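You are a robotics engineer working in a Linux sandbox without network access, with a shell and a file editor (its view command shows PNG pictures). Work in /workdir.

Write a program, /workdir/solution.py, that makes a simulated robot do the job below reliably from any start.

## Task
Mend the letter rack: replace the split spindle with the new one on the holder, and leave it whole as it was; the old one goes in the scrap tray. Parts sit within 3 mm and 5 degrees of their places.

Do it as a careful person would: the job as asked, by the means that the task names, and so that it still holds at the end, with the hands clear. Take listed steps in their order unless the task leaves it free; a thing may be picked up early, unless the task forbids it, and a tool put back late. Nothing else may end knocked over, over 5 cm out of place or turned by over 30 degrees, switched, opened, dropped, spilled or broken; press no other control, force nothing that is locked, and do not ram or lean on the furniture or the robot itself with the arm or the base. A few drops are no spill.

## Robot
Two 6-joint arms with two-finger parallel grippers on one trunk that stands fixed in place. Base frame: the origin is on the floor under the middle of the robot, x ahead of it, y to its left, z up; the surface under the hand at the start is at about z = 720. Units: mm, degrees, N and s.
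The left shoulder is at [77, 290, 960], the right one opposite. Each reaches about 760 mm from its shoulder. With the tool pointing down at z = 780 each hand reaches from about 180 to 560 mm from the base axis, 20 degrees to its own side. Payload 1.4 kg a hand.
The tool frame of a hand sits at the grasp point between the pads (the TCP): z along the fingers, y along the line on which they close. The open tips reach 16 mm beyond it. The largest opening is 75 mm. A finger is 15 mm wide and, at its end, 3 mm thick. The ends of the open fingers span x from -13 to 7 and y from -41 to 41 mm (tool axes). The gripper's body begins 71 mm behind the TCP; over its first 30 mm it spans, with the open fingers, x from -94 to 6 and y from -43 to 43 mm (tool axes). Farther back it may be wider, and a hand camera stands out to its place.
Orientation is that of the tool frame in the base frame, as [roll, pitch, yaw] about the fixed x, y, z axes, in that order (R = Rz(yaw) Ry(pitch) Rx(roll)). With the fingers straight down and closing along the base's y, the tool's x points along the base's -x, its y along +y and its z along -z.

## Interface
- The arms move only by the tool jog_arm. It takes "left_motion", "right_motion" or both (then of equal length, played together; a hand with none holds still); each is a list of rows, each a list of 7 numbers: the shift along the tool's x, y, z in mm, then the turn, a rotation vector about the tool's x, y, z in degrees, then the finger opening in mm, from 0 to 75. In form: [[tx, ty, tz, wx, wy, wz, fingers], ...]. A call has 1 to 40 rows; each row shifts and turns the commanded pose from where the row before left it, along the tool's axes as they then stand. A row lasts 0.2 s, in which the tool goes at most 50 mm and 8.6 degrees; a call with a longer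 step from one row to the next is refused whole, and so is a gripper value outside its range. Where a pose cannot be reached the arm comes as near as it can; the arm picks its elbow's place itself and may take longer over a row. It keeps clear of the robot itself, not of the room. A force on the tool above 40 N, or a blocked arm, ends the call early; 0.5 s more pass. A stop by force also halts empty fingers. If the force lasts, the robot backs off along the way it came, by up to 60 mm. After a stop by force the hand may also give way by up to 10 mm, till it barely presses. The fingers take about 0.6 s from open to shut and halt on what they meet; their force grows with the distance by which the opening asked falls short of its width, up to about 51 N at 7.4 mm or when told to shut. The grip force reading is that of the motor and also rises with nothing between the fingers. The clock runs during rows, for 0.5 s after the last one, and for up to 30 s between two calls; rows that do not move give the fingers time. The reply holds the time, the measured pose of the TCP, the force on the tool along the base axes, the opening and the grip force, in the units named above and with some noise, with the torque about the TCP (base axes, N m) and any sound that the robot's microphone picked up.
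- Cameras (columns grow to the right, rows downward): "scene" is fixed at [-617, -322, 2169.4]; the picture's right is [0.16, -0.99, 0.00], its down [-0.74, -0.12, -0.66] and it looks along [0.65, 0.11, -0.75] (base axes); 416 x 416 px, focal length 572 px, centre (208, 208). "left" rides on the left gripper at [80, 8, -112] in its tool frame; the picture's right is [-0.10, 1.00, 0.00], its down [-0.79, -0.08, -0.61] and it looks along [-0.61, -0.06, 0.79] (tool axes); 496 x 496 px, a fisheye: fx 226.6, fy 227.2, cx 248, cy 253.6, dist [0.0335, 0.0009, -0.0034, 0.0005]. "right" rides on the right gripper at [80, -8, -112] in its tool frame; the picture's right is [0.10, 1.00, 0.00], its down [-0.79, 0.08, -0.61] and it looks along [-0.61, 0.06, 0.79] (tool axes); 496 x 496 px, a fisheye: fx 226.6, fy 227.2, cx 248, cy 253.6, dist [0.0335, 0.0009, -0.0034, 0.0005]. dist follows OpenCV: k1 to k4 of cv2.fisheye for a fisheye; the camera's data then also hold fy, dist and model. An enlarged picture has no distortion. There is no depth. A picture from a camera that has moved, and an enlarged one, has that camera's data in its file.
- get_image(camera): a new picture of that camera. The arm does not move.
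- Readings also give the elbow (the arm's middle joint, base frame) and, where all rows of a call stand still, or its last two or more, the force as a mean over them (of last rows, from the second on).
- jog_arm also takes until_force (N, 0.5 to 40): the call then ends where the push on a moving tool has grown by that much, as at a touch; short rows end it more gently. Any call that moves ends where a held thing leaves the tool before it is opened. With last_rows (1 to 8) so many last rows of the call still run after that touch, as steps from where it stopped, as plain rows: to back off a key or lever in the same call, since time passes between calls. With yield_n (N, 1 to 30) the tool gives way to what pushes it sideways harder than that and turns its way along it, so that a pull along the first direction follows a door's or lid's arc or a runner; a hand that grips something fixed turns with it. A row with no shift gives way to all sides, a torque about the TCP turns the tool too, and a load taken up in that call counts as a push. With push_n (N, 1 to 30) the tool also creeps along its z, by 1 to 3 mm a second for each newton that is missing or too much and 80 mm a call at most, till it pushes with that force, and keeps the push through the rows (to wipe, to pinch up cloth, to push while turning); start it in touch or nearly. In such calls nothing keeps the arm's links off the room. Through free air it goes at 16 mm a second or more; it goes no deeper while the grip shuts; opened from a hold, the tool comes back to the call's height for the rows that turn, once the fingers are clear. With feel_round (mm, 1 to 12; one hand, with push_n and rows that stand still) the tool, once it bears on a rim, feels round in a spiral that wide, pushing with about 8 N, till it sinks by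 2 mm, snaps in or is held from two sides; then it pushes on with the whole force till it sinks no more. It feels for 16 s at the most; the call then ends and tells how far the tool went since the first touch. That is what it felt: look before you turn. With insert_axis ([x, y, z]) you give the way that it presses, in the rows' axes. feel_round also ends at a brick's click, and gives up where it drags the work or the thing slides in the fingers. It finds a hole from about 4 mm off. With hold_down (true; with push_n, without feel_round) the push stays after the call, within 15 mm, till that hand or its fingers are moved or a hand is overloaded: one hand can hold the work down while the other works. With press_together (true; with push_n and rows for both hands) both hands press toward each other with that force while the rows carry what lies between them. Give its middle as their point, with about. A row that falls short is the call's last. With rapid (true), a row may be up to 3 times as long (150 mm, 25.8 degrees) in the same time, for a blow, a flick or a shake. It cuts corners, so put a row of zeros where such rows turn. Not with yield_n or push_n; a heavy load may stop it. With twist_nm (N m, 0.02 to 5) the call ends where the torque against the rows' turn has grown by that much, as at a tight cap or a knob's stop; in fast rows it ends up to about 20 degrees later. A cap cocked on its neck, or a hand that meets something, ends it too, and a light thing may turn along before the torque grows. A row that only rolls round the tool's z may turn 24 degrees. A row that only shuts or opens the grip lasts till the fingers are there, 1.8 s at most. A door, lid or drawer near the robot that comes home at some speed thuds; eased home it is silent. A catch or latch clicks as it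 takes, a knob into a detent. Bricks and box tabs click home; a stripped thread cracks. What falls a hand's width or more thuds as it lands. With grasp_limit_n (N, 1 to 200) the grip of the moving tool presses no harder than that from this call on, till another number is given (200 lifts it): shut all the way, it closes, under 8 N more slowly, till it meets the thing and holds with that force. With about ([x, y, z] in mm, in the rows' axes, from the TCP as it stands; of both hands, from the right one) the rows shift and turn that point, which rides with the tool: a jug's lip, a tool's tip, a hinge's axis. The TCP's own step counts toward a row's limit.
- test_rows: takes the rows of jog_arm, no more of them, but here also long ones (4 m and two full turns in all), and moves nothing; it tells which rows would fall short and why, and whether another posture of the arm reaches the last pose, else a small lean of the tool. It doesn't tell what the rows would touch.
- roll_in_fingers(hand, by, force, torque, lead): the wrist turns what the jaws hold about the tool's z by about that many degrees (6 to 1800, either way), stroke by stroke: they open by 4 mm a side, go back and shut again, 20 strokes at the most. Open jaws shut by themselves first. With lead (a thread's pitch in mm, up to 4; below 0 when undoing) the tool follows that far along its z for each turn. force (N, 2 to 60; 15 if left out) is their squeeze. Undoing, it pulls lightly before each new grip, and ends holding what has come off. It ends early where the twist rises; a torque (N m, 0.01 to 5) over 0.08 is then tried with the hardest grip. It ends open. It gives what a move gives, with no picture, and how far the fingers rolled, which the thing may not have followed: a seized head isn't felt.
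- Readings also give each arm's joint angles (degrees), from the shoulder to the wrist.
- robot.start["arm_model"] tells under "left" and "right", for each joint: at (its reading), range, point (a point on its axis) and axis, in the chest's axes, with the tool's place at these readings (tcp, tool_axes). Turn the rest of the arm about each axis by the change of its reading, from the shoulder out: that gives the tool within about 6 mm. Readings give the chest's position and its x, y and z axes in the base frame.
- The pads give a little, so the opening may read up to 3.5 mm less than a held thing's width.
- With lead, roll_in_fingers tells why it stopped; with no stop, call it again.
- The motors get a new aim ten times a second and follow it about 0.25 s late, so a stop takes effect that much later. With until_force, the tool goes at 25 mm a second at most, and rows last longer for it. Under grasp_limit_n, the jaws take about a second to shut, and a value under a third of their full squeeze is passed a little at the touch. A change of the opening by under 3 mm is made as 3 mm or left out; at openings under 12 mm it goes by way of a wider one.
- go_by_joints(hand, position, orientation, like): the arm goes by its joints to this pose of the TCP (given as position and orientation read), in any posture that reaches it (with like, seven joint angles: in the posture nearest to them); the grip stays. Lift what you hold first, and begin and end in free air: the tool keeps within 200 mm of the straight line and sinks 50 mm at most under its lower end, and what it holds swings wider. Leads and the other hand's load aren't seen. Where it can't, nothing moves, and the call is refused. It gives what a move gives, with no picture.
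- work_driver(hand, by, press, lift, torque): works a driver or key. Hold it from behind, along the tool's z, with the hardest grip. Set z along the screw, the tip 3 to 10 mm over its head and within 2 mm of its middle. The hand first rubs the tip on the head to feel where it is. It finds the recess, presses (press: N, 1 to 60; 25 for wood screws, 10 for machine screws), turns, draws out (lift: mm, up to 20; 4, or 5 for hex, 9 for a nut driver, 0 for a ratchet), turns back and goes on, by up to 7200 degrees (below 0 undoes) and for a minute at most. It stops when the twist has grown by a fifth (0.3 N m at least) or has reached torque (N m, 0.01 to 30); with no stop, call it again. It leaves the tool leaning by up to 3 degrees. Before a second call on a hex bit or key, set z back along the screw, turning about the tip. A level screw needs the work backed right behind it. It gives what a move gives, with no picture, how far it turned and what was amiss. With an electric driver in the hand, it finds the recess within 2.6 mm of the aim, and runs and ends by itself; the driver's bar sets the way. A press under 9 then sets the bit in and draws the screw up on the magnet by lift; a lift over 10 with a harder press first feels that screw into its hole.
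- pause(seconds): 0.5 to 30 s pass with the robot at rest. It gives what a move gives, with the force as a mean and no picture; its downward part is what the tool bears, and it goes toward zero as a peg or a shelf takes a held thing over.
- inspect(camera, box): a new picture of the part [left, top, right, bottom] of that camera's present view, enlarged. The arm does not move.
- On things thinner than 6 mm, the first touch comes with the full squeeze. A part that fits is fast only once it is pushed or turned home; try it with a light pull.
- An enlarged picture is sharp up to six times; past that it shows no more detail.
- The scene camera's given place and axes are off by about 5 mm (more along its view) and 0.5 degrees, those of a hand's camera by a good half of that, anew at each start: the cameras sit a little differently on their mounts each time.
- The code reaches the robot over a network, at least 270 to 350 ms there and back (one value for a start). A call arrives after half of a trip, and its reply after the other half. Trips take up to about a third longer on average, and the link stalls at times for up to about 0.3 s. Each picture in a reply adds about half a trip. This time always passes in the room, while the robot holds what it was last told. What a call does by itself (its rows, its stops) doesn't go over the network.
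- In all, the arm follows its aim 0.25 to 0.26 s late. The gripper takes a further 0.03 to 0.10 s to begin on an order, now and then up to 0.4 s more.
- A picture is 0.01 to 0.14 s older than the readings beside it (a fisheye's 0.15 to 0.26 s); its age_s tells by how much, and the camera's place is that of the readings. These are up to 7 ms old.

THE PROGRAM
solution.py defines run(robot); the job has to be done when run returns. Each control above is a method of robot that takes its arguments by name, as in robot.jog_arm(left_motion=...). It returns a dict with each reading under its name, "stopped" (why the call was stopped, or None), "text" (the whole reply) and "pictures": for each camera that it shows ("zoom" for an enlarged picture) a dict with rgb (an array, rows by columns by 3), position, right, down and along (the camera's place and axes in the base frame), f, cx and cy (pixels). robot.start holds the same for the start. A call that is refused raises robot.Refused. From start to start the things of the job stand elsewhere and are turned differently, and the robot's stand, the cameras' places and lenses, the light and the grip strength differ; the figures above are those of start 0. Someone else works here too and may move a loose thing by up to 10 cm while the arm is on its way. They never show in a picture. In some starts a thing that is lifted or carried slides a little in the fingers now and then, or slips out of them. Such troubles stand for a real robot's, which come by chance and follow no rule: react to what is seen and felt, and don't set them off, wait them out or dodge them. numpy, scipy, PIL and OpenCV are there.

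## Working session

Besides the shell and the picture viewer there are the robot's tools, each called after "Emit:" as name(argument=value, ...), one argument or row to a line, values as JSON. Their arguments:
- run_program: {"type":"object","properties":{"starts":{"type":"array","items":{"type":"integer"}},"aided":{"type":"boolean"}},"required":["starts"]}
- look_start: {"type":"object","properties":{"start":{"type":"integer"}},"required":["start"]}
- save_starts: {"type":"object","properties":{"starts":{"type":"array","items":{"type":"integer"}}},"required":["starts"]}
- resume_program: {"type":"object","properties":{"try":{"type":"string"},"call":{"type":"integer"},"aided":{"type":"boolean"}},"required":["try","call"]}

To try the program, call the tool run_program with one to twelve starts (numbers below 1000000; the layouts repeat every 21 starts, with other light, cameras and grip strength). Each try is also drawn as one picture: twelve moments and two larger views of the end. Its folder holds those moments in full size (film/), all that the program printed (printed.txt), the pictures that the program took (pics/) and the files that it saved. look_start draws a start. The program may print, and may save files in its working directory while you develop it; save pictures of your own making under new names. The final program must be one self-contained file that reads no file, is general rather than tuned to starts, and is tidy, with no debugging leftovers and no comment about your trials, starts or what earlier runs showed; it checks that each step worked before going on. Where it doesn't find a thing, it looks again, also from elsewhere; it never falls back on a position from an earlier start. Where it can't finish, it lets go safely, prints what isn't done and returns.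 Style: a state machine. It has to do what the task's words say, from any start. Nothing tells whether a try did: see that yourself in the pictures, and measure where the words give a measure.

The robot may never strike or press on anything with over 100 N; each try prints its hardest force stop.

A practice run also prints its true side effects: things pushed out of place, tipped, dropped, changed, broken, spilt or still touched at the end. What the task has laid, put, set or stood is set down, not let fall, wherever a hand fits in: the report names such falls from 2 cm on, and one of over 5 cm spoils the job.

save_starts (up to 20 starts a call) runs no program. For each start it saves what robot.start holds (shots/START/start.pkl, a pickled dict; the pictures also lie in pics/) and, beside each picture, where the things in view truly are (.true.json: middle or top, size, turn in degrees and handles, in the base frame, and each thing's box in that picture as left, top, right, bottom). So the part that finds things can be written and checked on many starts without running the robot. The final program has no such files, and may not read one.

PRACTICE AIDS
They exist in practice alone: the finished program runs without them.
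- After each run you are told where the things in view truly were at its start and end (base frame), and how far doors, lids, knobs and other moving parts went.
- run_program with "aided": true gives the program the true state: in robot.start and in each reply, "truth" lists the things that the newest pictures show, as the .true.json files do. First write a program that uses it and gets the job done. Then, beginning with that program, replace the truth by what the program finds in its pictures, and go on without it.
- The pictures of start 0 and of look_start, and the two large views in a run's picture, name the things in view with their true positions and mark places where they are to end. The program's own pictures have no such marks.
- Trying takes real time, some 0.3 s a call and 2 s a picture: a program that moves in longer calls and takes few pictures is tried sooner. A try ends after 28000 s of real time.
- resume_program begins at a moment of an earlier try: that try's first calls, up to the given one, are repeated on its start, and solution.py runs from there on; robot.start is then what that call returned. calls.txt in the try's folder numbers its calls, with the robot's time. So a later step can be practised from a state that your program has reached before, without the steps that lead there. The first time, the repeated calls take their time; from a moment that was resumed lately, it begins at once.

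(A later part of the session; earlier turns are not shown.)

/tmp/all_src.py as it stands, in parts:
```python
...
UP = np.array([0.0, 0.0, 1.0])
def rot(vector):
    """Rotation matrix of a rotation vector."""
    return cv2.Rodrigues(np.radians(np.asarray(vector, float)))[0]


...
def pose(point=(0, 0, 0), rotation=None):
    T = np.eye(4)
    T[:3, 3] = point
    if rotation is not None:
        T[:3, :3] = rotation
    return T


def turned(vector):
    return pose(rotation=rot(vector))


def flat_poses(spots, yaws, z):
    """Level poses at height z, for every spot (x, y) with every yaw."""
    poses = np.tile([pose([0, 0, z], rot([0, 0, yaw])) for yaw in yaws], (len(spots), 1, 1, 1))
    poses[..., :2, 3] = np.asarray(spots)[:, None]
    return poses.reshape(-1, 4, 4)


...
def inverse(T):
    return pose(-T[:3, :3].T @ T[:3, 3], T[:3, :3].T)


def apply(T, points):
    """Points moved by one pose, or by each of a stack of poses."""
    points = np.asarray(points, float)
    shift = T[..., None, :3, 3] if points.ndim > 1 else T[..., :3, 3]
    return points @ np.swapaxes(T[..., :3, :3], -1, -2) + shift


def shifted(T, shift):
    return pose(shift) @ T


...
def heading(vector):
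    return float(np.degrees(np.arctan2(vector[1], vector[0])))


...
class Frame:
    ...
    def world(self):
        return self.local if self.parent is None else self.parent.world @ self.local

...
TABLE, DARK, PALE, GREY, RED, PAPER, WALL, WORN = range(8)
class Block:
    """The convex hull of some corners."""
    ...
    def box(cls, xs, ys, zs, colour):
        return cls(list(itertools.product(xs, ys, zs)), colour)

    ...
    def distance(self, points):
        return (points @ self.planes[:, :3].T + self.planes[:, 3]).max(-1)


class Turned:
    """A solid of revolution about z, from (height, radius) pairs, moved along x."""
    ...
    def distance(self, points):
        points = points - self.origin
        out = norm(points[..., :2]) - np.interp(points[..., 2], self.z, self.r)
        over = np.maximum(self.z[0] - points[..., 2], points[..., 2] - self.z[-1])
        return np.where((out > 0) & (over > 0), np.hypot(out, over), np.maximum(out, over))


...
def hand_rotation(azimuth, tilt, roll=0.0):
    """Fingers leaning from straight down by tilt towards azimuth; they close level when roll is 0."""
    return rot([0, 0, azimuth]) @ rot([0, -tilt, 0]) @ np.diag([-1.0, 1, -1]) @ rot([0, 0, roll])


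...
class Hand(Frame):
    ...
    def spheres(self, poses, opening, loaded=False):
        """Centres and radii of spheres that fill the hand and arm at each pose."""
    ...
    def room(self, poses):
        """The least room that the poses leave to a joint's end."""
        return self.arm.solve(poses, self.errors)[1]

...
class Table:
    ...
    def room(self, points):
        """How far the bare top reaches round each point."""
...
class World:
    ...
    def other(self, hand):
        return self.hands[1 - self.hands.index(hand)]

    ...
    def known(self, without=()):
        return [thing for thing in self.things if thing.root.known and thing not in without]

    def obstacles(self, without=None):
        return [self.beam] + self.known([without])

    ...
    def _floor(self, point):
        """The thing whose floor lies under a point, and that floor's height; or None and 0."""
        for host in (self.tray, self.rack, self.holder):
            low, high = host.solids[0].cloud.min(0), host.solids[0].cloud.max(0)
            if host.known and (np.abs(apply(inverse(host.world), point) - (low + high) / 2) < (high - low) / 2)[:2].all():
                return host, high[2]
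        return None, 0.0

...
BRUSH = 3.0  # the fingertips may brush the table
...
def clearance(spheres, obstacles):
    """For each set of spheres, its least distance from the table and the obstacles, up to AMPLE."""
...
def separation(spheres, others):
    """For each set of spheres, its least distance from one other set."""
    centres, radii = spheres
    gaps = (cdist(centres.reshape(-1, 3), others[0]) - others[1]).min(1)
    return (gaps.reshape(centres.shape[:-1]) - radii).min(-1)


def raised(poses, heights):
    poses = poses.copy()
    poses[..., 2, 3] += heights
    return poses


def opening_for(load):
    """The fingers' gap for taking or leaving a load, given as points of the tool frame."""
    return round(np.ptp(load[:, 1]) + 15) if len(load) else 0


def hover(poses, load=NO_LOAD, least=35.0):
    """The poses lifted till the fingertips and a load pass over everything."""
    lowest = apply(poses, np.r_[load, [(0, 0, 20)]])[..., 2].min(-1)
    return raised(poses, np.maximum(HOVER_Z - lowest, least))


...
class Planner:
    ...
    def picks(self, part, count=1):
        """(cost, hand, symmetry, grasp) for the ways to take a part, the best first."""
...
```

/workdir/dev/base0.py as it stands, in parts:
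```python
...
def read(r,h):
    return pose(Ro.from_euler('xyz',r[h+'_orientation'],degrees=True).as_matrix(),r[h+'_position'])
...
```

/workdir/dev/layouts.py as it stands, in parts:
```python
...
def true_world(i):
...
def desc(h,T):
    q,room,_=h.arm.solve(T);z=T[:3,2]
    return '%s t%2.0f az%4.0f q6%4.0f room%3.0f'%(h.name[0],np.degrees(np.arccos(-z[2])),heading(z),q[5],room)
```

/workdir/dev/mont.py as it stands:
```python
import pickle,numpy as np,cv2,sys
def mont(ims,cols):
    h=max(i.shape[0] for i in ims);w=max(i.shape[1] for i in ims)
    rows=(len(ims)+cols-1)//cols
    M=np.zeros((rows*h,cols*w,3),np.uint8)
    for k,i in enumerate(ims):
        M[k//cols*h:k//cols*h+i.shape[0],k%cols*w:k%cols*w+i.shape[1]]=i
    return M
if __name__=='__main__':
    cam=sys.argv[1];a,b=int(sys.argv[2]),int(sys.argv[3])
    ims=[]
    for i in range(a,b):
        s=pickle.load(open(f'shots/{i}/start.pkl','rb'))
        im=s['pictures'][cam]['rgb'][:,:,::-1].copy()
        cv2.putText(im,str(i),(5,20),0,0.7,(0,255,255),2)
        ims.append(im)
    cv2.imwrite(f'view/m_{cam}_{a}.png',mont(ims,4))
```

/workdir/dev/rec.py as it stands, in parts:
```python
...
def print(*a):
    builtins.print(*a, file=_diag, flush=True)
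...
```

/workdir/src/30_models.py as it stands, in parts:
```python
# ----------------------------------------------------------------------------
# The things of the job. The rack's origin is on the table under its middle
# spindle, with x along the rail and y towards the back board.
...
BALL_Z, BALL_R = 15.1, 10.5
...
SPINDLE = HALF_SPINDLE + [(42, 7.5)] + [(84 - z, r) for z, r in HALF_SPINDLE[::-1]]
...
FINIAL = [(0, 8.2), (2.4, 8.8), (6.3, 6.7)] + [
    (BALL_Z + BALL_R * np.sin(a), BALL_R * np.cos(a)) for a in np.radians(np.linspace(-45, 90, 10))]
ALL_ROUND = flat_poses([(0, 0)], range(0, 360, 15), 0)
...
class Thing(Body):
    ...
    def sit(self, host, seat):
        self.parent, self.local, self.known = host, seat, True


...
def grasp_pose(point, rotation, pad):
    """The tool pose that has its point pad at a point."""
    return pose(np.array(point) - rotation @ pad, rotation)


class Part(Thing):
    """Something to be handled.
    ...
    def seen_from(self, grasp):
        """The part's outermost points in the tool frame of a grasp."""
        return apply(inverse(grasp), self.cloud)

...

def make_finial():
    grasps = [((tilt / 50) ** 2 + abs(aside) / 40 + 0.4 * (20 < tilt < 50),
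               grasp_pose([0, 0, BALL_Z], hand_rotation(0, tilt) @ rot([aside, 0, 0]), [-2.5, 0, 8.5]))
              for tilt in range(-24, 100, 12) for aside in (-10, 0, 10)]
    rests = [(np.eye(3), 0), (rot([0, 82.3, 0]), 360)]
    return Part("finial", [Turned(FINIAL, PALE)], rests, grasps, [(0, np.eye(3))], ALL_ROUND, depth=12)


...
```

```bash
cd /workdir/dev; cat layouts.py lib.py; cat > t_why.py <<'EOF'
"why picks fail"
from layouts import *
rng=np.random.default_rng(0);kind=sys.argv[1]
for i in range(0,21,2):
    W=true_world(i);W.table.bare[:]=1;P=Planner(W)
    for k,f in enumerate(W.finials):f.sit(None,pose([200,-500+40*k,720]))
    if kind!='finial':W.rail.sit(None,pose([200,500,720]))
    if kind=='new':W.split.sit(None,pose([200,400,720]))
    part=dict(finial=W.finials[0],new=W.new,split=W.split,rail=W.rail,side=W.rail)[kind]
    rest=part.rests[-1 if kind!='rail' else 0][0]
    while True:
        p=apply(W.rack.world,[rng.uniform(-170,170),rng.uniform(-120,130),0]);T=pose(p,rot([0,0,rng.uniform(0,360)]))@rest
        T=shifted(T,UP*W._floor(p)[1]);pts=apply(T,part.spheres[:,:3])
        if min(t.distance(pts).min() for t in W.known([part]))>min(part.spheres[0,3],5.8)-.5:break
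    part.sit(None,T)
    print(i,p.round(),'in rack',apply(inverse(W.rack.world),p)[:2].round(),'axis',T[:3,part.axis].round(2),'npicks',len(P.picks(part)))
    for hand in W.hands:
        cnt=np.zeros(7,int);best=-99
        for cost,grasp in part.grasps:
            poses=part.world@part.symmetries@grasp;load=part.seen_from(grasp)
            a=hand.room(poses)>5;b=poses[:,2,:3]@hand.camera.local[:3,3]>-120;c=hand.room(hover(poses,load))>3
            stages=np.array([poses,raised(poses,15),hover(poses,load)]);sp=hand.spheres(stages,opening_for(load))
            g=clearance(sp,W.obstacles());o=W.other(hand);s=separation((sp[0][::2],sp[1]),o.spheres(o.home,o.gap)).min(0)
            ok=np.cumprod([a,b,c,clearance(sp,[])[0]>1,g[0]>1,g[1:].min(0)>1,s>8],0);cnt+=ok.sum(1)
        print('   ',hand.name,'room,cam,hover,table,clear0,clear12,sep',cnt)
EOF
python3 t_why.py finial
```

```text
from lib import *
import types
LEAF={1:(783,-2,-87),2:(693,300,-46),3:(734,293,-35),4:(718,254,-41),6:(853,-79,-92),7:(797,-19,-89),11:(637,332,-45),16:(791,32,-87),17:(829,-200,-125),18:(917,-75,-88),20:(840,256,-92)}
def true_world(i):
    th=[]
    for j in (i%21,i%21+21):
        if j<40:th+=things(j)
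    W=World(types.SimpleNamespace(start=start(i)))
    def put(b,n,d=None):
        t=[t for t in th if t['name']==n]
        x,y,a=(*t[0]['centre'][:2],t[0]['yaw']) if t else d
        b.sit(None,flat_pose([x,y,720],a))
    put(W.rack,'split spindle');put(W.holder,'holder');put(W.tray,'scrap tray',(696,-19,51));put(W.leaflet,'letter rack leaflet',LEAF.get(i%21))
    return W
def desc(h,T):
    q,room,_=h.arm.solve(T);z=T[:3,2]
    return '%s t%2.0f az%4.0f q6%4.0f room%3.0f'%(h.name[0],np.degrees(np.arccos(-z[2])),heading(z),q[5],room)
import glob,pickle,json,sys,os
_src=''.join(open(f).read() for f in sorted(glob.glob('/workdir/src/*.py')))
open('/tmp/all_src.py','w').write(_src)
exec(compile(_src,'/tmp/all_src.py','exec'))
np.set_printoptions(precision=2,suppress=True,linewidth=170)
from mont import mont
def flat_pose(p,yaw):return pose(p,rot([0,0,yaw]))
def readpose(r,h): return pose(r[h+'_position'],Rotation.from_euler('xyz',r[h+'_orientation'],degrees=True).as_matrix())
def things(i):
    th={}
    for c in ['scene','left','right']:
        for t in json.load(open(f'/workdir/shots/{i}/pics/000_{c}.true.json'))['things']:
            th[(t['name'],tuple(t.get('centre',t.get('top'))))]=t
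    return list(th.values())
def start(i): return pickle.load(open(f'/workdir/shots/{i}/start.pkl','rb'))
def true_bodies(th):
    g=lambda n:[t for t in th if t['name']==n]
    t=g('split spindle')[0];fs=[np.array(f['centre']) for f in g('ball finial')]
    rack=Body('rack',rack_solids(),flat_pose([*t['centre'][:2],720],t['yaw']))
    B=[rack,Body('rail',rail_solids(),pose([0,0,RAIL_FOOT]),rack)]
    for x in (-1,0,1):B.append(Body('sp%d'%x,[Turned(SPINDLE,PALE if x else GREY)],pose([x*PITCH,0,SPINDLE_FOOT]),rack))
    for x in (-1,1):B.append(Body('fin%d'%x,[Turned(FINIAL,PALE)],pose([x*POST_X,0,FINIAL_FOOT]),rack))
    if g('holder'):
        t=g('holder')[0];h=Body('holder',holder_solids(),flat_pose([*t['centre'][:2],720],t['yaw']))
        B+=[h,Body('new',[Turned(SPINDLE,PALE)],pose([0,0,HOLDER_FOOT]),h)]
    if g('scrap tray'):
        t=g('scrap tray')[0];B.append(Body('tray',tray_solids(),flat_pose([*t['centre'][:2],720],t['yaw'])))
    if g('letter rack leaflet'):
        t=g('letter rack leaflet')[0];B.append(Body('leaflet',leaflet_solids(),flat_pose([*t['centre'][:2],720],t['yaw'])))
    return {b.name:b for b in B}
def overlay(view,edges,z=1,found=True):
    im=cv2.resize(np.uint8(np.clip(view.rgb,0,255))[:,:,::-1],None,fx=z,fy=z,interpolation=cv2.INTER_CUBIC).copy()
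    for e in edges:
        if e.view is not view:continue
        px=view.pixels(apply(e.body.world,e.points));ag=e.agreeing()
        for p,a,c,w in zip(px,ag,e.clear,e.weight):
            q=np.round((p+.5)*z-.5).astype(int)
            if 0<=q[0]<im.shape[1] and 0<=q[1]<im.shape[0]:
                im[q[1]:q[1]+(z>1)+1,q[0]:q[0]+(z>1)+1]=(0,255,0) if a else ((255,0,255) if c else (255,200,0))
    return im
0 [245. -34. 720.] in rack [ 47. -53.] axis [0.96 0.25 0.13] npicks 0
    left room,cam,hover,table,clear0,clear12,sep [135 135 110  24   0   0   0]
    right room,cam,hover,table,clear0,clear12,sep [118 118  93  20   0   0   0]
2 [327. 147. 720.] in rack [-164.   83.] axis [ 0.85 -0.52  0.13] npicks 4
    left room,cam,hover,table,clear0,clear12,sep [114 114  83  20   4   4   4]
    right room,cam,hover,table,clear0,clear12,sep [112 112 109   7   1   1   1]
4 [ 587. -168.  720.] in rack [148.  84.] axis [0.99 0.02 0.13] npicks 0
    left room,cam,hover,table,clear0,clear12,sep [0 0 0 0 0 0 0]
    right room,cam,hover,table,clear0,clear12,sep [10 10  1  0  0  0  0]
6 [414. -75. 720.] in rack [ 122. -112.] axis [-0.13 -0.98  0.13] npicks 4
    left room,cam,hover,table,clear0,clear12,sep [56 56 52  2  2  2  2]
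    right room,cam,hover,table,clear0,clear12,sep [145 145 143   4   4   4   4]
8 [520.  69. 720.] in rack [-110.   96.] axis [-0.96 -0.26  0.13] npicks 0
    left room,cam,hover,table,clear0,clear12,sep [142 142 142   0   0   0   0]
    right room,cam,hover,table,clear0,clear12,sep [168 168 168   0   0   0   0]
10 [394.  75. 720.] in rack [-68. -14.] axis [0.98 0.18 0.13] npicks 0
    left room,cam,hover,table,clear0,clear12,sep [92 92 75 70  0  0  0]
    right room,cam,hover,table,clear0,clear12,sep [49 49 43 37  0  0  0]
12 [461. 107. 720.] in rack [-128.   48.] axis [-0.6  -0.79  0.13] npicks 0
    left room,cam,hover,table,clear0,clear12,sep [191 191 179  24   0   0   0]
    right room,cam,hover,table,clear0,clear12,sep [134 134 134   0   0   0   0]
14 [ 463. -105.  720.] in rack [ 39. -24.] axis [ 0.99 -0.02  0.13] npicks 0
    left room,cam,hover,table,clear0,clear12,sep [30 30 28  0  0  0  0]
    right room,cam,hover,table,clear0,clear12,sep [59 59 52 10  0  0  0]
16 [ 515. -283.  720.] in rack [163.  51.] axis [-0.58 -0.8   0.13] npicks 2
    left room,cam,hover,table,clear0,clear12,sep [0 0 0 0 0 0 0]
    right room,cam,hover,table,clear0,clear12,sep [165 165 162   4   4   4   4]
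18 [448. 116. 720.] in rack [ 64. -23.] axis [0.65 0.74 0.13] npicks 0
    left room,cam,hover,table,clear0,clear12,sep [113 113 101  19   0   0   0]
    right room,cam,hover,table,clear0,clear12,sep [0 0 0 0 0 0 0]
20 [580. 149. 720.] in rack [ -5. 102.] axis [ 0.91 -0.4   0.13] npicks 0
    left room,cam,hover,table,clear0,clear12,sep [6 6 0 0 0 0 0]
    right room,cam,hover,table,clear0,clear12,sep [8 8 8 0 0 0 0]
```

```bash
cd /workdir; ls runs | tail -30; bash dev/d.sh 0 2>/dev/null | tail -30 | cut -c1-260; cat dev/d.sh dev/s.sh dev/pv.py
```

```text
018_start7
019_start0
019_start13
019_start2
019_start7
020_start0
020_start13
020_start2
020_start7
021_start1
021_start10
021_start11
021_start17
021_start18
021_start20
021_start3
021_start4
021_start5
021_start6
021_start8
021_start9
022_start13
023_start1
023_start16
023_start17
023_start18
023_start19
023_start20
023_start4
023_start5
 #241 travel l t30 az0 q6 -5 room22 [300. 320. 1060.] off [1.7 -0.3 0.5]
 #242 travel r t30 az0 q6 -5 room22 [300. -320. 1060.] off [1.8 0.9 1.7]
 #245 locate l rack ('0.81', 369, [305.1, 6.4, 716.7], -102, 1)
 #246 locate r rack ('0.74', 294, [307.1, 1.5, 718.4], -102, 1)
 #247 locate l rail None
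 #248 locate r rail None
 #248 survey [('rack', 307.0, 4.0, -102), ('hold', 376.0, -326.0, 67), ('tray', 630.0, 113.0, 46), ('leaf', 601.0, -390.0, -127)] [[0.5, 0.6, -0.9, 1.5, 0.8, -2.], [0.2, 0. , -0.3, -0.2, -0.4, -0.2]]
 #249 travel l t30 az-25 q6 3 room22 [420. 110. 1060.] off [-1.3 1.4 1.]
 #250 travel r t30 az25 q6 3 room22 [420. -110. 1060.] off [-2.1 0.1 1.1]
 #253 locate l rack ('0.77', 318, [305.7, -3.8, 720.3], -102, 1)
 #254 locate r rack ('0.71', 301, [306.5, 5.1, 720.7], -101, 0)
 #255 locate l rail None
 #256 locate r rail None
 #256 survey [('rack', 307.0, 3.0, -101), ('hold', 376.0, -326.0, 67), ('tray', 630.0, 113.0, 46), ('leaf', 601.0, -390.0, -127)] [[0.1, 0.6, -0.8, 1.7, 1.1, -2.2], [0.2, 0. , -0.2, -0.2, -0.2, -0.3]]
 #257 travel l t30 az30 q6 33 room17 [300. 300. 1060.] off [1.5 -1.6 0.7]
 #258 travel r t30 az-30 q6 33 room17 [300. -300. 1060.] off [2. 2.8 0.2]
 #260 locate l rack None
 #261 locate r rack None
 #261 survey [('rack', 307.0, 3.0, -101), ('hold', 376.0, -326.0, 67), ('tray', 630.0, 113.0, 46), ('leaf', 601.0, -390.0, -127)] [[0.1, 0.6, -0.8, 1.7, 1.1, -2.2], [0.2, 0. , -0.2, -0.2, -0.2, -0.3]]
 #262 travel l t30 az-10 q6 40 room16 [230. 120. 1060.] off [0.1 0.6 -1.5]
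 #263 travel r t30 az10 q6 40 room16 [230. -120. 1060.] off [0.8 -0.4 -1.2]
 #266 locate l rack ('0.91', 468, [307.2, 3. , 722.7], -101, 0)
 #267 locate r rack ('0.85', 453, [305.5, 3.8, 720.], -101, 0)
 #268 locate l rail None
 #269 locate r rail None
 #269 survey [('rack', 307.0, 4.0, -101), ('hold', 376.0, -326.0, 67), ('tray', 630.0, 113.0, 46), ('leaf', 601.0, -390.0, -127)] [[0.2, 0.9, -0.7, 1.6, 1.1, -2.2], [0.2, 0.1, -0.2, -0.3, -0.1, -0.3]]
 trouble: not found: rail
 #272 travel l t30 az0 q6 -5 room22 [300. 320. 1060.] off [-1.1 0.5 -0.8]
 #273 travel r t30 az0 q6 -5 room22 [300. -320. 1060.] off [-0.2 -0.2 1.]
calls 273 cpu 61 clock 395.1
#!/bin/bash
# d.sh START [RUN] : diagnostics of the newest try at a start
cd /workdir; d=$(ls -d runs/${2:-*}_start$1 | tail -1); echo $d; sed 's/  */ /g; s/\[ /[/g; s/ \]/]/g; s/array(\([^)]*\))/\1/g; s/-0\. /0 /g' $d/diag.txt
#!/bin/bash
# s.sh RUN : one-line-per-state summary of each try of a run
cd /workdir; python3 - "$@" <<'P'
import sys,glob,re
for d in sorted(glob.glob('runs/%s_start*'%sys.argv[1]),key=lambda d:int(d.split('start')[1])):
    if sys.argv[2:] and d.split('start')[1] not in sys.argv[2:]:continue
    out=[];last=None;n=0
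    for l in open(d+'/diag.txt'):
        l=l.rstrip();m=re.match(r' +#(\d+)',l);n=m[1] if m else n
        if re.match(r'[A-Z_]+ ',l) and not l.startswith('    '):
            w=l.split();out.append(w[0].replace('_FINIAL','F').replace('_SPINDLE','S').replace('_RAIL','R').lower())
        elif 'trouble' in l:out.append('\n   !!#%s%s\n  '%(n,l[10:110]))
        elif 'heard' in l or 'stopped' in l or 'reach' in l:last=re.findall(r"'(.*?)'",l);last=[x.replace('heard: ','')[:60] for x in last if 'so far' not in x];out.append('<%s>'%','.join(last))
        elif ' push ' in l and last:out.append(l.split()[3]+'N');last=None
        elif ' lower ' in l:out.append('[%s]'%l.split()[2])
        elif l.startswith(('calls','Traceback','CRASH')) or 'Error' in l:out.append(l)
        if ' push ' not in l and 'heard' not in l:last=None
    print(d.split('/')[1],' '.join(out))
P
"pv.py START RUN n n n ... : montage of the pictures of those calls (or the next that has one) -> view/a.png"
import sys,glob,cv2,os
from mont import mont
def picmap(d):
    files=sorted((f for f in glob.glob(d+'/pics/*.png') if not os.path.basename(f).startswith('000_')),key=lambda f:int(os.path.basename(f).split('_')[0]))
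    calls=[int(l.split()[0]) for l in open(d+'/calls.txt') if l.split()[-1] in('get_image','inspect')]
    return dict(zip(calls,files))
if __name__=='__main__':
    if os.path.exists('/workdir/view/a.png'):os.remove('/workdir/view/a.png')
    d=sorted(glob.glob(f'/workdir/runs/{sys.argv[2]}_start{sys.argv[1]}'))[-1];ims=[];M=picmap(d);S=int(os.environ.get('S',400))
    for k in sys.argv[3:]:
        n=min(c for c in M if c>=int(k));f=M[n]
        im=cv2.resize(cv2.imread(f),(S,S),interpolation=cv2.INTER_AREA);cv2.putText(im,'#%d %s'%(n,os.path.basename(f).split('_')[1][:-4]),(5,20),0,.6,(0,255,255),2);ims.append(im)
    cv2.imwrite('/workdir/view/a.png',mont(ims,min(3,len(ims))));print(len(ims))
```

```bash
cd /workdir/dev; ls ../runs | grep 'start0$\|start3$'; S=496 python3 pv.py 0 020 243 264 265 && echo ok
```

```text
014_start0
014_start3
019_start0
020_start0
021_start3
3
ok
```

View /workdir/view/a.png

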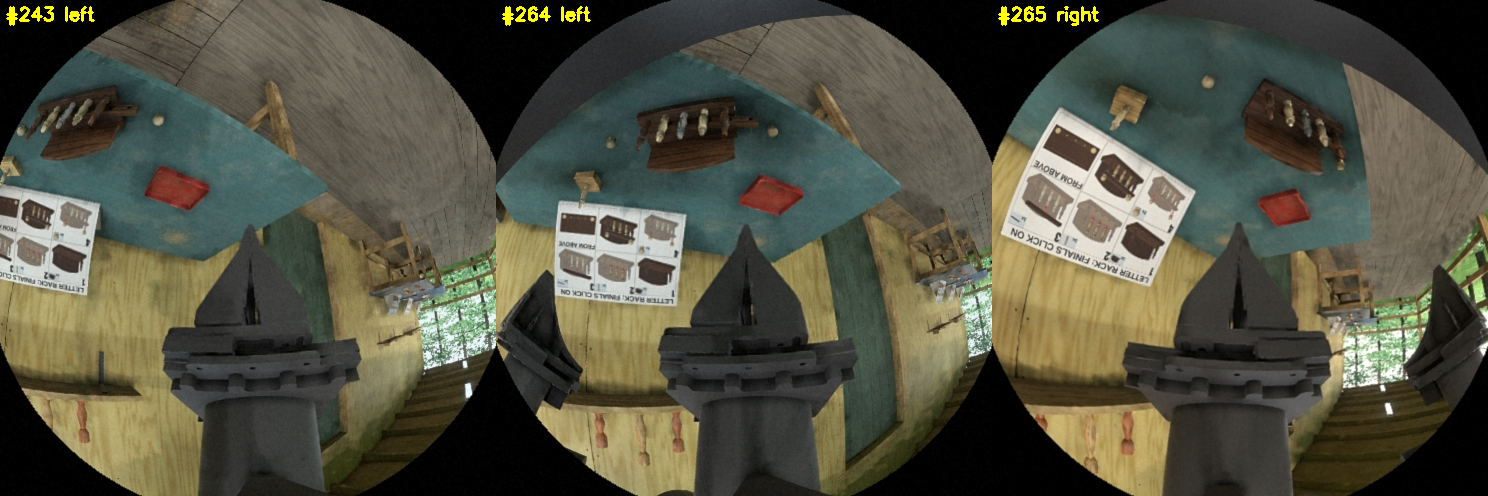

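```bash
cd /workdir; cp -r src /workdir/src_prev; python3 - <<'EOF'
import re
p='src/30_models.py';s=open(p).read()
old=s[s.index('def make_finial():'):s.index('# ----------------------------------------------------------------------------\n# The robot\'s own shape')]
new='''def awkward(tilt, least, most):
    """The cost of a grasp whose tilt is of use only for a part that has fallen."""
    return 0.0 if least <= tilt <= most else 3.0


def make_finial():
    grasps = [(min((tilt / 50) ** 2, 4) + awkward(tilt, -24, 96) + abs(aside) / 40 + 0.4 * (20 < tilt < 50) + cost,
               grasp_pose([0, 0, BALL_Z], hand_rotation(0, tilt) @ rot([aside, 0, 0]), [-2.5, 0, depth]))
              for tilt in range(-132, 144, 12) for aside in (-10, 0, 10) for cost, depth in ((0, 8.5), (3, 11))]
    rests = [(np.eye(3), 0), (rot([0, 82.3, 0]), 360)]
    lays = [(0, rests[0][0]), (6, rests[1][0])]
    return Part("finial", [Turned(FINIAL, PALE)], rests, grasps, lays, ALL_ROUND, depth=12)


def make_spindle(name, colour):
    grips = [(0.0, 63, [-2, 0, 8.5]), (0.3, 63, [-1, 0, 11]), (0.4, 77, [-2, 0, 9]), (2, 77, [-1, 0, 12]),
             (2, 42, [-1, 0, 11])]
    grasps = [(cost + min(((tilt - 25) / 50) ** 2, 3) + awkward(tilt, -20, 90),
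               grasp_pose([0, 0, height], hand_rotation(0, tilt), pad))
              for tilt in range(-130, 150, 10) for cost, height, pad in grips]
    lays = [((slope / 25) ** 2, rot([0, 90 - slope, 0])) for slope in (0, 15, 25, 35)]
    symmetries = np.concatenate([ALL_ROUND, pose([0, 0, 84], rot([0, 180, 0])) @ ALL_ROUND])
    return Part(name, [Turned(SPINDLE, colour)], [(lays[0][1], 180)], grasps, lays, symmetries, depth=12)


def make_rail():
    """If the rail lies on its side, it is taken by its faces and let go tipped over, so that it settles flat."""
    grasps = [((tilt / 45) ** 2 + abs(x) / 80 + (abs(x) > 50) + awkward(tilt, -20, 50),
               grasp_pose([x, 0, 2.5], hand_rotation(0, tilt), [-4.8 if tilt < 0 else 6.4, 0, 16]))
              for tilt in range(-40, 60, 10) for x in (-84, -65, -45, -25, -5, 15, 35, 55, 76)]
    on_side = pose([0, 0, 6], rot([-90, 0, 0]))
    grasps += [(cost + 2, on_side @ shifted(grasp, [0, 0, -1.5]) @ turned([aside, 0, 0]))
               for cost, grasp in grasps for aside in (0,)]
    rests = [(np.eye(3), 180), (rot([90, 0, 0]), 360)]
    lays = [(0, np.eye(3)), (3, rot([40, 0, 0]))]
    return Part("rail", [Block.box((-88.9, 88.9), (-9.85, 9.85), (0.1, 11.85), DARK)], rests,
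                grasps, lays, flat_poses([(0, 0)], (0, 180), 0), depth=24)


'''
s=s.replace(old,new);open(p,'w').write(s)
EOF
cd dev; for k in finial new; do (time python3 t_fall.py $k 0) > /tmp/f_$k.txt 2>&1 & done; wait; cat /tmp/f_finial.txt /tmp/f_new.txt
```

```text
0 nopick [245. -34.] in rack [ 47. -53.] yaw 117 0s
1 park [ 424. -295.] in rack [148.  84.] yaw 162 0s
2 park [373. 116.] in rack [-110.   96.] yaw -118 1s
2 nopick [321.  10.] in rack [-68. -14.] yaw 57 0s
3 nopick [441. -54.] in rack [ 39. -24.] yaw 77 0s
4 nopick [499. -42.] in rack [ -5. 102.] yaw 24 0s
5 nopick [472. -70.] in rack [-48.  23.] yaw -33 1s
5 nopick [433.  22.] in rack [ 32. -36.] yaw -8 1s
6 nopick [610. 149.] in rack [-89.  99.] yaw 107 0s
7 park [434. -80.] in rack [101. -62.] yaw 110 0s
9 park [388. 127.] in rack [-134.   37.] yaw 41 1s
10 nopick [532.  44.] in rack [-20. 119.] yaw -97 0s
10 nopick [449.  39.] in rack [-25.  35.] yaw 81 0s
13 park [539. 136.] in rack [-119.  123.] yaw 45 0s
13 park [ 437. -103.] in rack [110.  -0.] yaw 169 1s
14 park [ 611. -126.] in rack [103. 111.] yaw 169 1s
14 nopick [470. -75.] in rack [13. -9.] yaw 48 0s
15 park [ 595. -178.] in rack [-160.   60.] yaw -143 0s
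16 nopick [ 471. -208.] in rack [88.  8.] yaw 63 0s
16 park [549.  29.] in rack [-148.   90.] yaw 113 0s
17 nopick [523. 194.] in rack [-53. -12.] yaw 109 0s
18 nopick [515. 244.] in rack [-72.  27.] yaw -63 1s
19 nopick [544.  55.] in rack [105.  20.] yaw 100 1s
19 nopick [405. 110.] in rack [-30.  85.] yaw -138 1s
20 nopick [565. 114.] in rack [32. 92.] yaw 150 1s
finial {'nopick': 16, 'direct': 17, 'park': 9}

real	0m25.781s
user	0m22.173s
sys	0m0.291s
0 nopick [245. -34.] in rack [ 47. -53.] yaw 117 1s
0 park [422. 144.] in rack [-164.   83.] yaw 71 1s
3 park [ 540. -160.] in rack [163.  51.] yaw -48 1s
4 nopick [499. -42.] in rack [ -5. 102.] yaw 24 1s
4 nopick [411. -63.] in rack [-48.  23.] yaw 164 1s
8 park [534.  52.] in rack [-102.  116.] yaw -110 1s
9 park [507.  54.] in rack [-20. 119.] yaw -113 1s
18 park [475. 328.] in rack [-150.  -25.] yaw -107 1s
18 nopick [602. 162.] in rack [ -4. 124.] yaw 17 1s
19 nopick [569.  45.] in rack [130.   8.] yaw 120 1s
20 park [542.  18.] in rack [129.  83.] yaw -22 1s
new {'nopick': 5, 'park': 6, 'direct': 31}

real	0m35.314s
user	0m30.708s
sys	0m0.285s
```

```bash
cd /workdir/dev; cat > t_why.py <<'EOF'
"why picks fail"
from layouts import *
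rng=np.random.default_rng(int(sys.argv[2]));kind=sys.argv[1]
for i in range(21):
  W=true_world(i);W.table.bare[:]=1;P=Planner(W)
  for k,f in enumerate(W.finials):f.sit(None,pose([200,-500+40*k,720]))
  if kind!='finial':W.rail.sit(None,pose([200,500,720]))
  if kind=='new':W.split.sit(None,pose([200,400,720]))
  part=dict(finial=W.finials[0],new=W.new,split=W.split,rail=W.rail,side=W.rail)[kind]
  for rep in range(2):
    rest=part.rests[-1 if kind!='rail' else 0][0]
    while True:
        p=apply(W.rack.world,[rng.uniform(-170,170),rng.uniform(-120,130),0]);T=pose(p,rot([0,0,rng.uniform(0,360)]))@rest
        T=shifted(T,UP*W._floor(p)[1]);pts=apply(T,part.spheres[:,:3])
        if min(t.distance(pts).min() for t in W.known([part]))>min(part.spheres[0,3],5.8)-.5:break
    part.sit(None,T)
    if P.picks(part):continue
    print(i,p[:2].round(),'in rack',apply(inverse(W.rack.world),p)[:2].round(),'yaw',round(heading((inverse(W.rack.world)@T)[:3,part.axis])),'rack yaw',round(heading(W.rack.world[:3,0])))
    for hand in W.hands:
        best=(-99,);n=0
        for cost,grasp in part.grasps:
            poses=part.world@part.symmetries@grasp;load=part.seen_from(grasp)
            ok=(hand.room(poses)>5)&(poses[:,2,:3]@hand.camera.local[:3,3]>-120)&(hand.room(hover(poses,load))>3)
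            poses=poses[ok];n+=len(poses)
            if not len(poses):continue
            stages=np.array([poses,raised(poses,15),hover(poses,load)]);sp=hand.spheres(stages,opening_for(load))
            g=clearance(sp,W.obstacles()).min(0);k=g.argmax()
            if g[k]>best[0]:
                c=sp[0][:,k];per=[(t.name[:4],(t.distance(c)-t.margin-sp[1])) for t in W.obstacles()]+[('table',c[...,2]-720+BRUSH-sp[1])]
                nm,d=min(per,key=lambda x:x[1].min());st,j=np.unravel_index(d.argmin(),d.shape)
                best=(round(g[k],1),nm,int(st),apply(inverse(stages[st,k]),c[st,j]).round(),desc(hand,poses[k]))
        print('   ',n,*best)
EOF
python3 t_why.py finial 0
```

```text
0 [245. -34.] in rack [ 47. -53.] yaw 117 rack yaw -102
    498 -5.5 beam 0 [-76. -27. -77.] l t10 az-165 q6-103 room 15
    343 -14.0 rail 0 [-44.  27. -77.] r t55 az  77 q6  41 room 20
2 [321.  10.] in rack [-68. -14.] yaw 57 rack yaw -47
    386 -1.6 rack 1 [  4. -20.  10.] l t26 az   0 q6-105 room 13
    282 -4.0 rack 0 [-14.  20.   4.] r t55 az  55 q6  40 room 29
3 [441. -54.] in rack [ 39. -24.] yaw 77 rack yaw -78
    207 -1.1 rack 0 [-5. 20. 15.] l t50 az  12 q6  47 room 28
    248 -1.1 rack 0 [-5. 20. 15.] r t50 az  12 q6  26 room 46
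4 [499. -42.] in rack [ -5. 102.] yaw 24 rack yaw -48
    168 -1.0 table 0 [ 5. 20. 15.] l t32 az -61 q6  17 room 21
    252 -13.7 rack 0 [-12. -27. -77.] r t40 az -44 q6  59 room 13
5 [472. -70.] in rack [-48.  23.] yaw -33 rack yaw 149
    482 -9.9 rail 0 [ -3. -31. -44.] l t43 az -97 q6 -12 room 14
    560 -11.2 rack 0 [-12.  27. -77.] r t43 az  63 q6  81 room 37
5 [433.  22.] in rack [ 32. -36.] yaw -8 rack yaw 149
    368 -0.7 table 0 [ 5. 20. 15.] l t27 az-105 q6  -7 room 22
    642 -5.3 table 0 [-76.  27. -77.] r t45 az -40 q6 -66 room  9
6 [610. 149.] in rack [-89.  99.] yaw 107 rack yaw -86
    176 -3.2 rack 0 [-12. -27. -77.] l t33 az -45 q6  32 room 17
    4 -48.7 rail 0 [ -34.  -61. -166.] r t85 az  68 q6 -99 room 10
10 [532.  44.] in rack [-20. 119.] yaw -97 rack yaw -83
    478 -3.4 table 0 [-5. 20. 15.] l t40 az -90 q6  24 room  9
    517 -8.4 rail 0 [  82.   -8. -118.] r t31 az  68 q6  39 room 12
10 [449.  39.] in rack [-25.  35.] yaw 81 rack yaw -83
    241 -10.9 rack 0 [-12.  27. -77.] l t26 az -12 q6  34 room 36
    210 -10.9 rack 0 [-12.  27. -77.] r t26 az -12 q6  41 room 19
14 [470. -75.] in rack [13. -9.] yaw 48 rack yaw -73
    182 -6.4 spli 0 [-2. 20. 10.] l t64 az  11 q6  -3 room 22
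    272 -6.3 rail 1 [-26.  23. -11.] r t57 az  22 q6  58 room 31
16 [ 471. -208.] in rack [88.  8.] yaw 63 rack yaw -89
    102 -13.2 rail 0 [-36.  31. -44.] l t50 az -26 q6  21 room 13
    274 0.8 rack 0 [-33.  25. -20.] r t36 az 107 q6  10 room 15
17 [523. 194.] in rack [-53. -12.] yaw 109 rack yaw -121
    242 -5.4 spin 1 [ -5. -20.  15.] l t55 az -38 q6   4 room 47
    210 -6.4 spin 0 [ 4. 20. 10.] r t43 az  41 q6-112 room  6
18 [515. 244.] in rack [-72.  27.] yaw -63 rack yaw -98
    426 -5.2 rack 0 [-36. -31. -44.] l t30 az -72 q6  20 room 25
    334 -13.1 rail 1 [-36.  31. -44.] r t72 az   7 q6 109 room  9
19 [544.  55.] in rack [105.  20.] yaw 100 rack yaw 4
    572 -11.7 rack 0 [-12. -27. -77.] l t57 az -80 q6 -22 room 25
    323 -10.7 rack 0 [-12. -21.  -3.] r t40 az  84 q6 104 room 14
19 [405. 110.] in rack [-30.  85.] yaw -138 rack yaw 4
    688 -2.8 rack 1 [  5. -20.  15.] l t35 az -24 q6  80 room 35
    425 -5.2 table 0 [ 5. 20. 15.] r t45 az -10 q6   2 room 14
20 [565. 114.] in rack [32. 92.] yaw 150 rack yaw -98
    400 -16.4 rack 0 [-52. -31. -44.] l t50 az  39 q6-102 room 16
    75 -20.3 rack 0 [-12.  27. -77.] r t50 az  65 q6 -13 room 12
```

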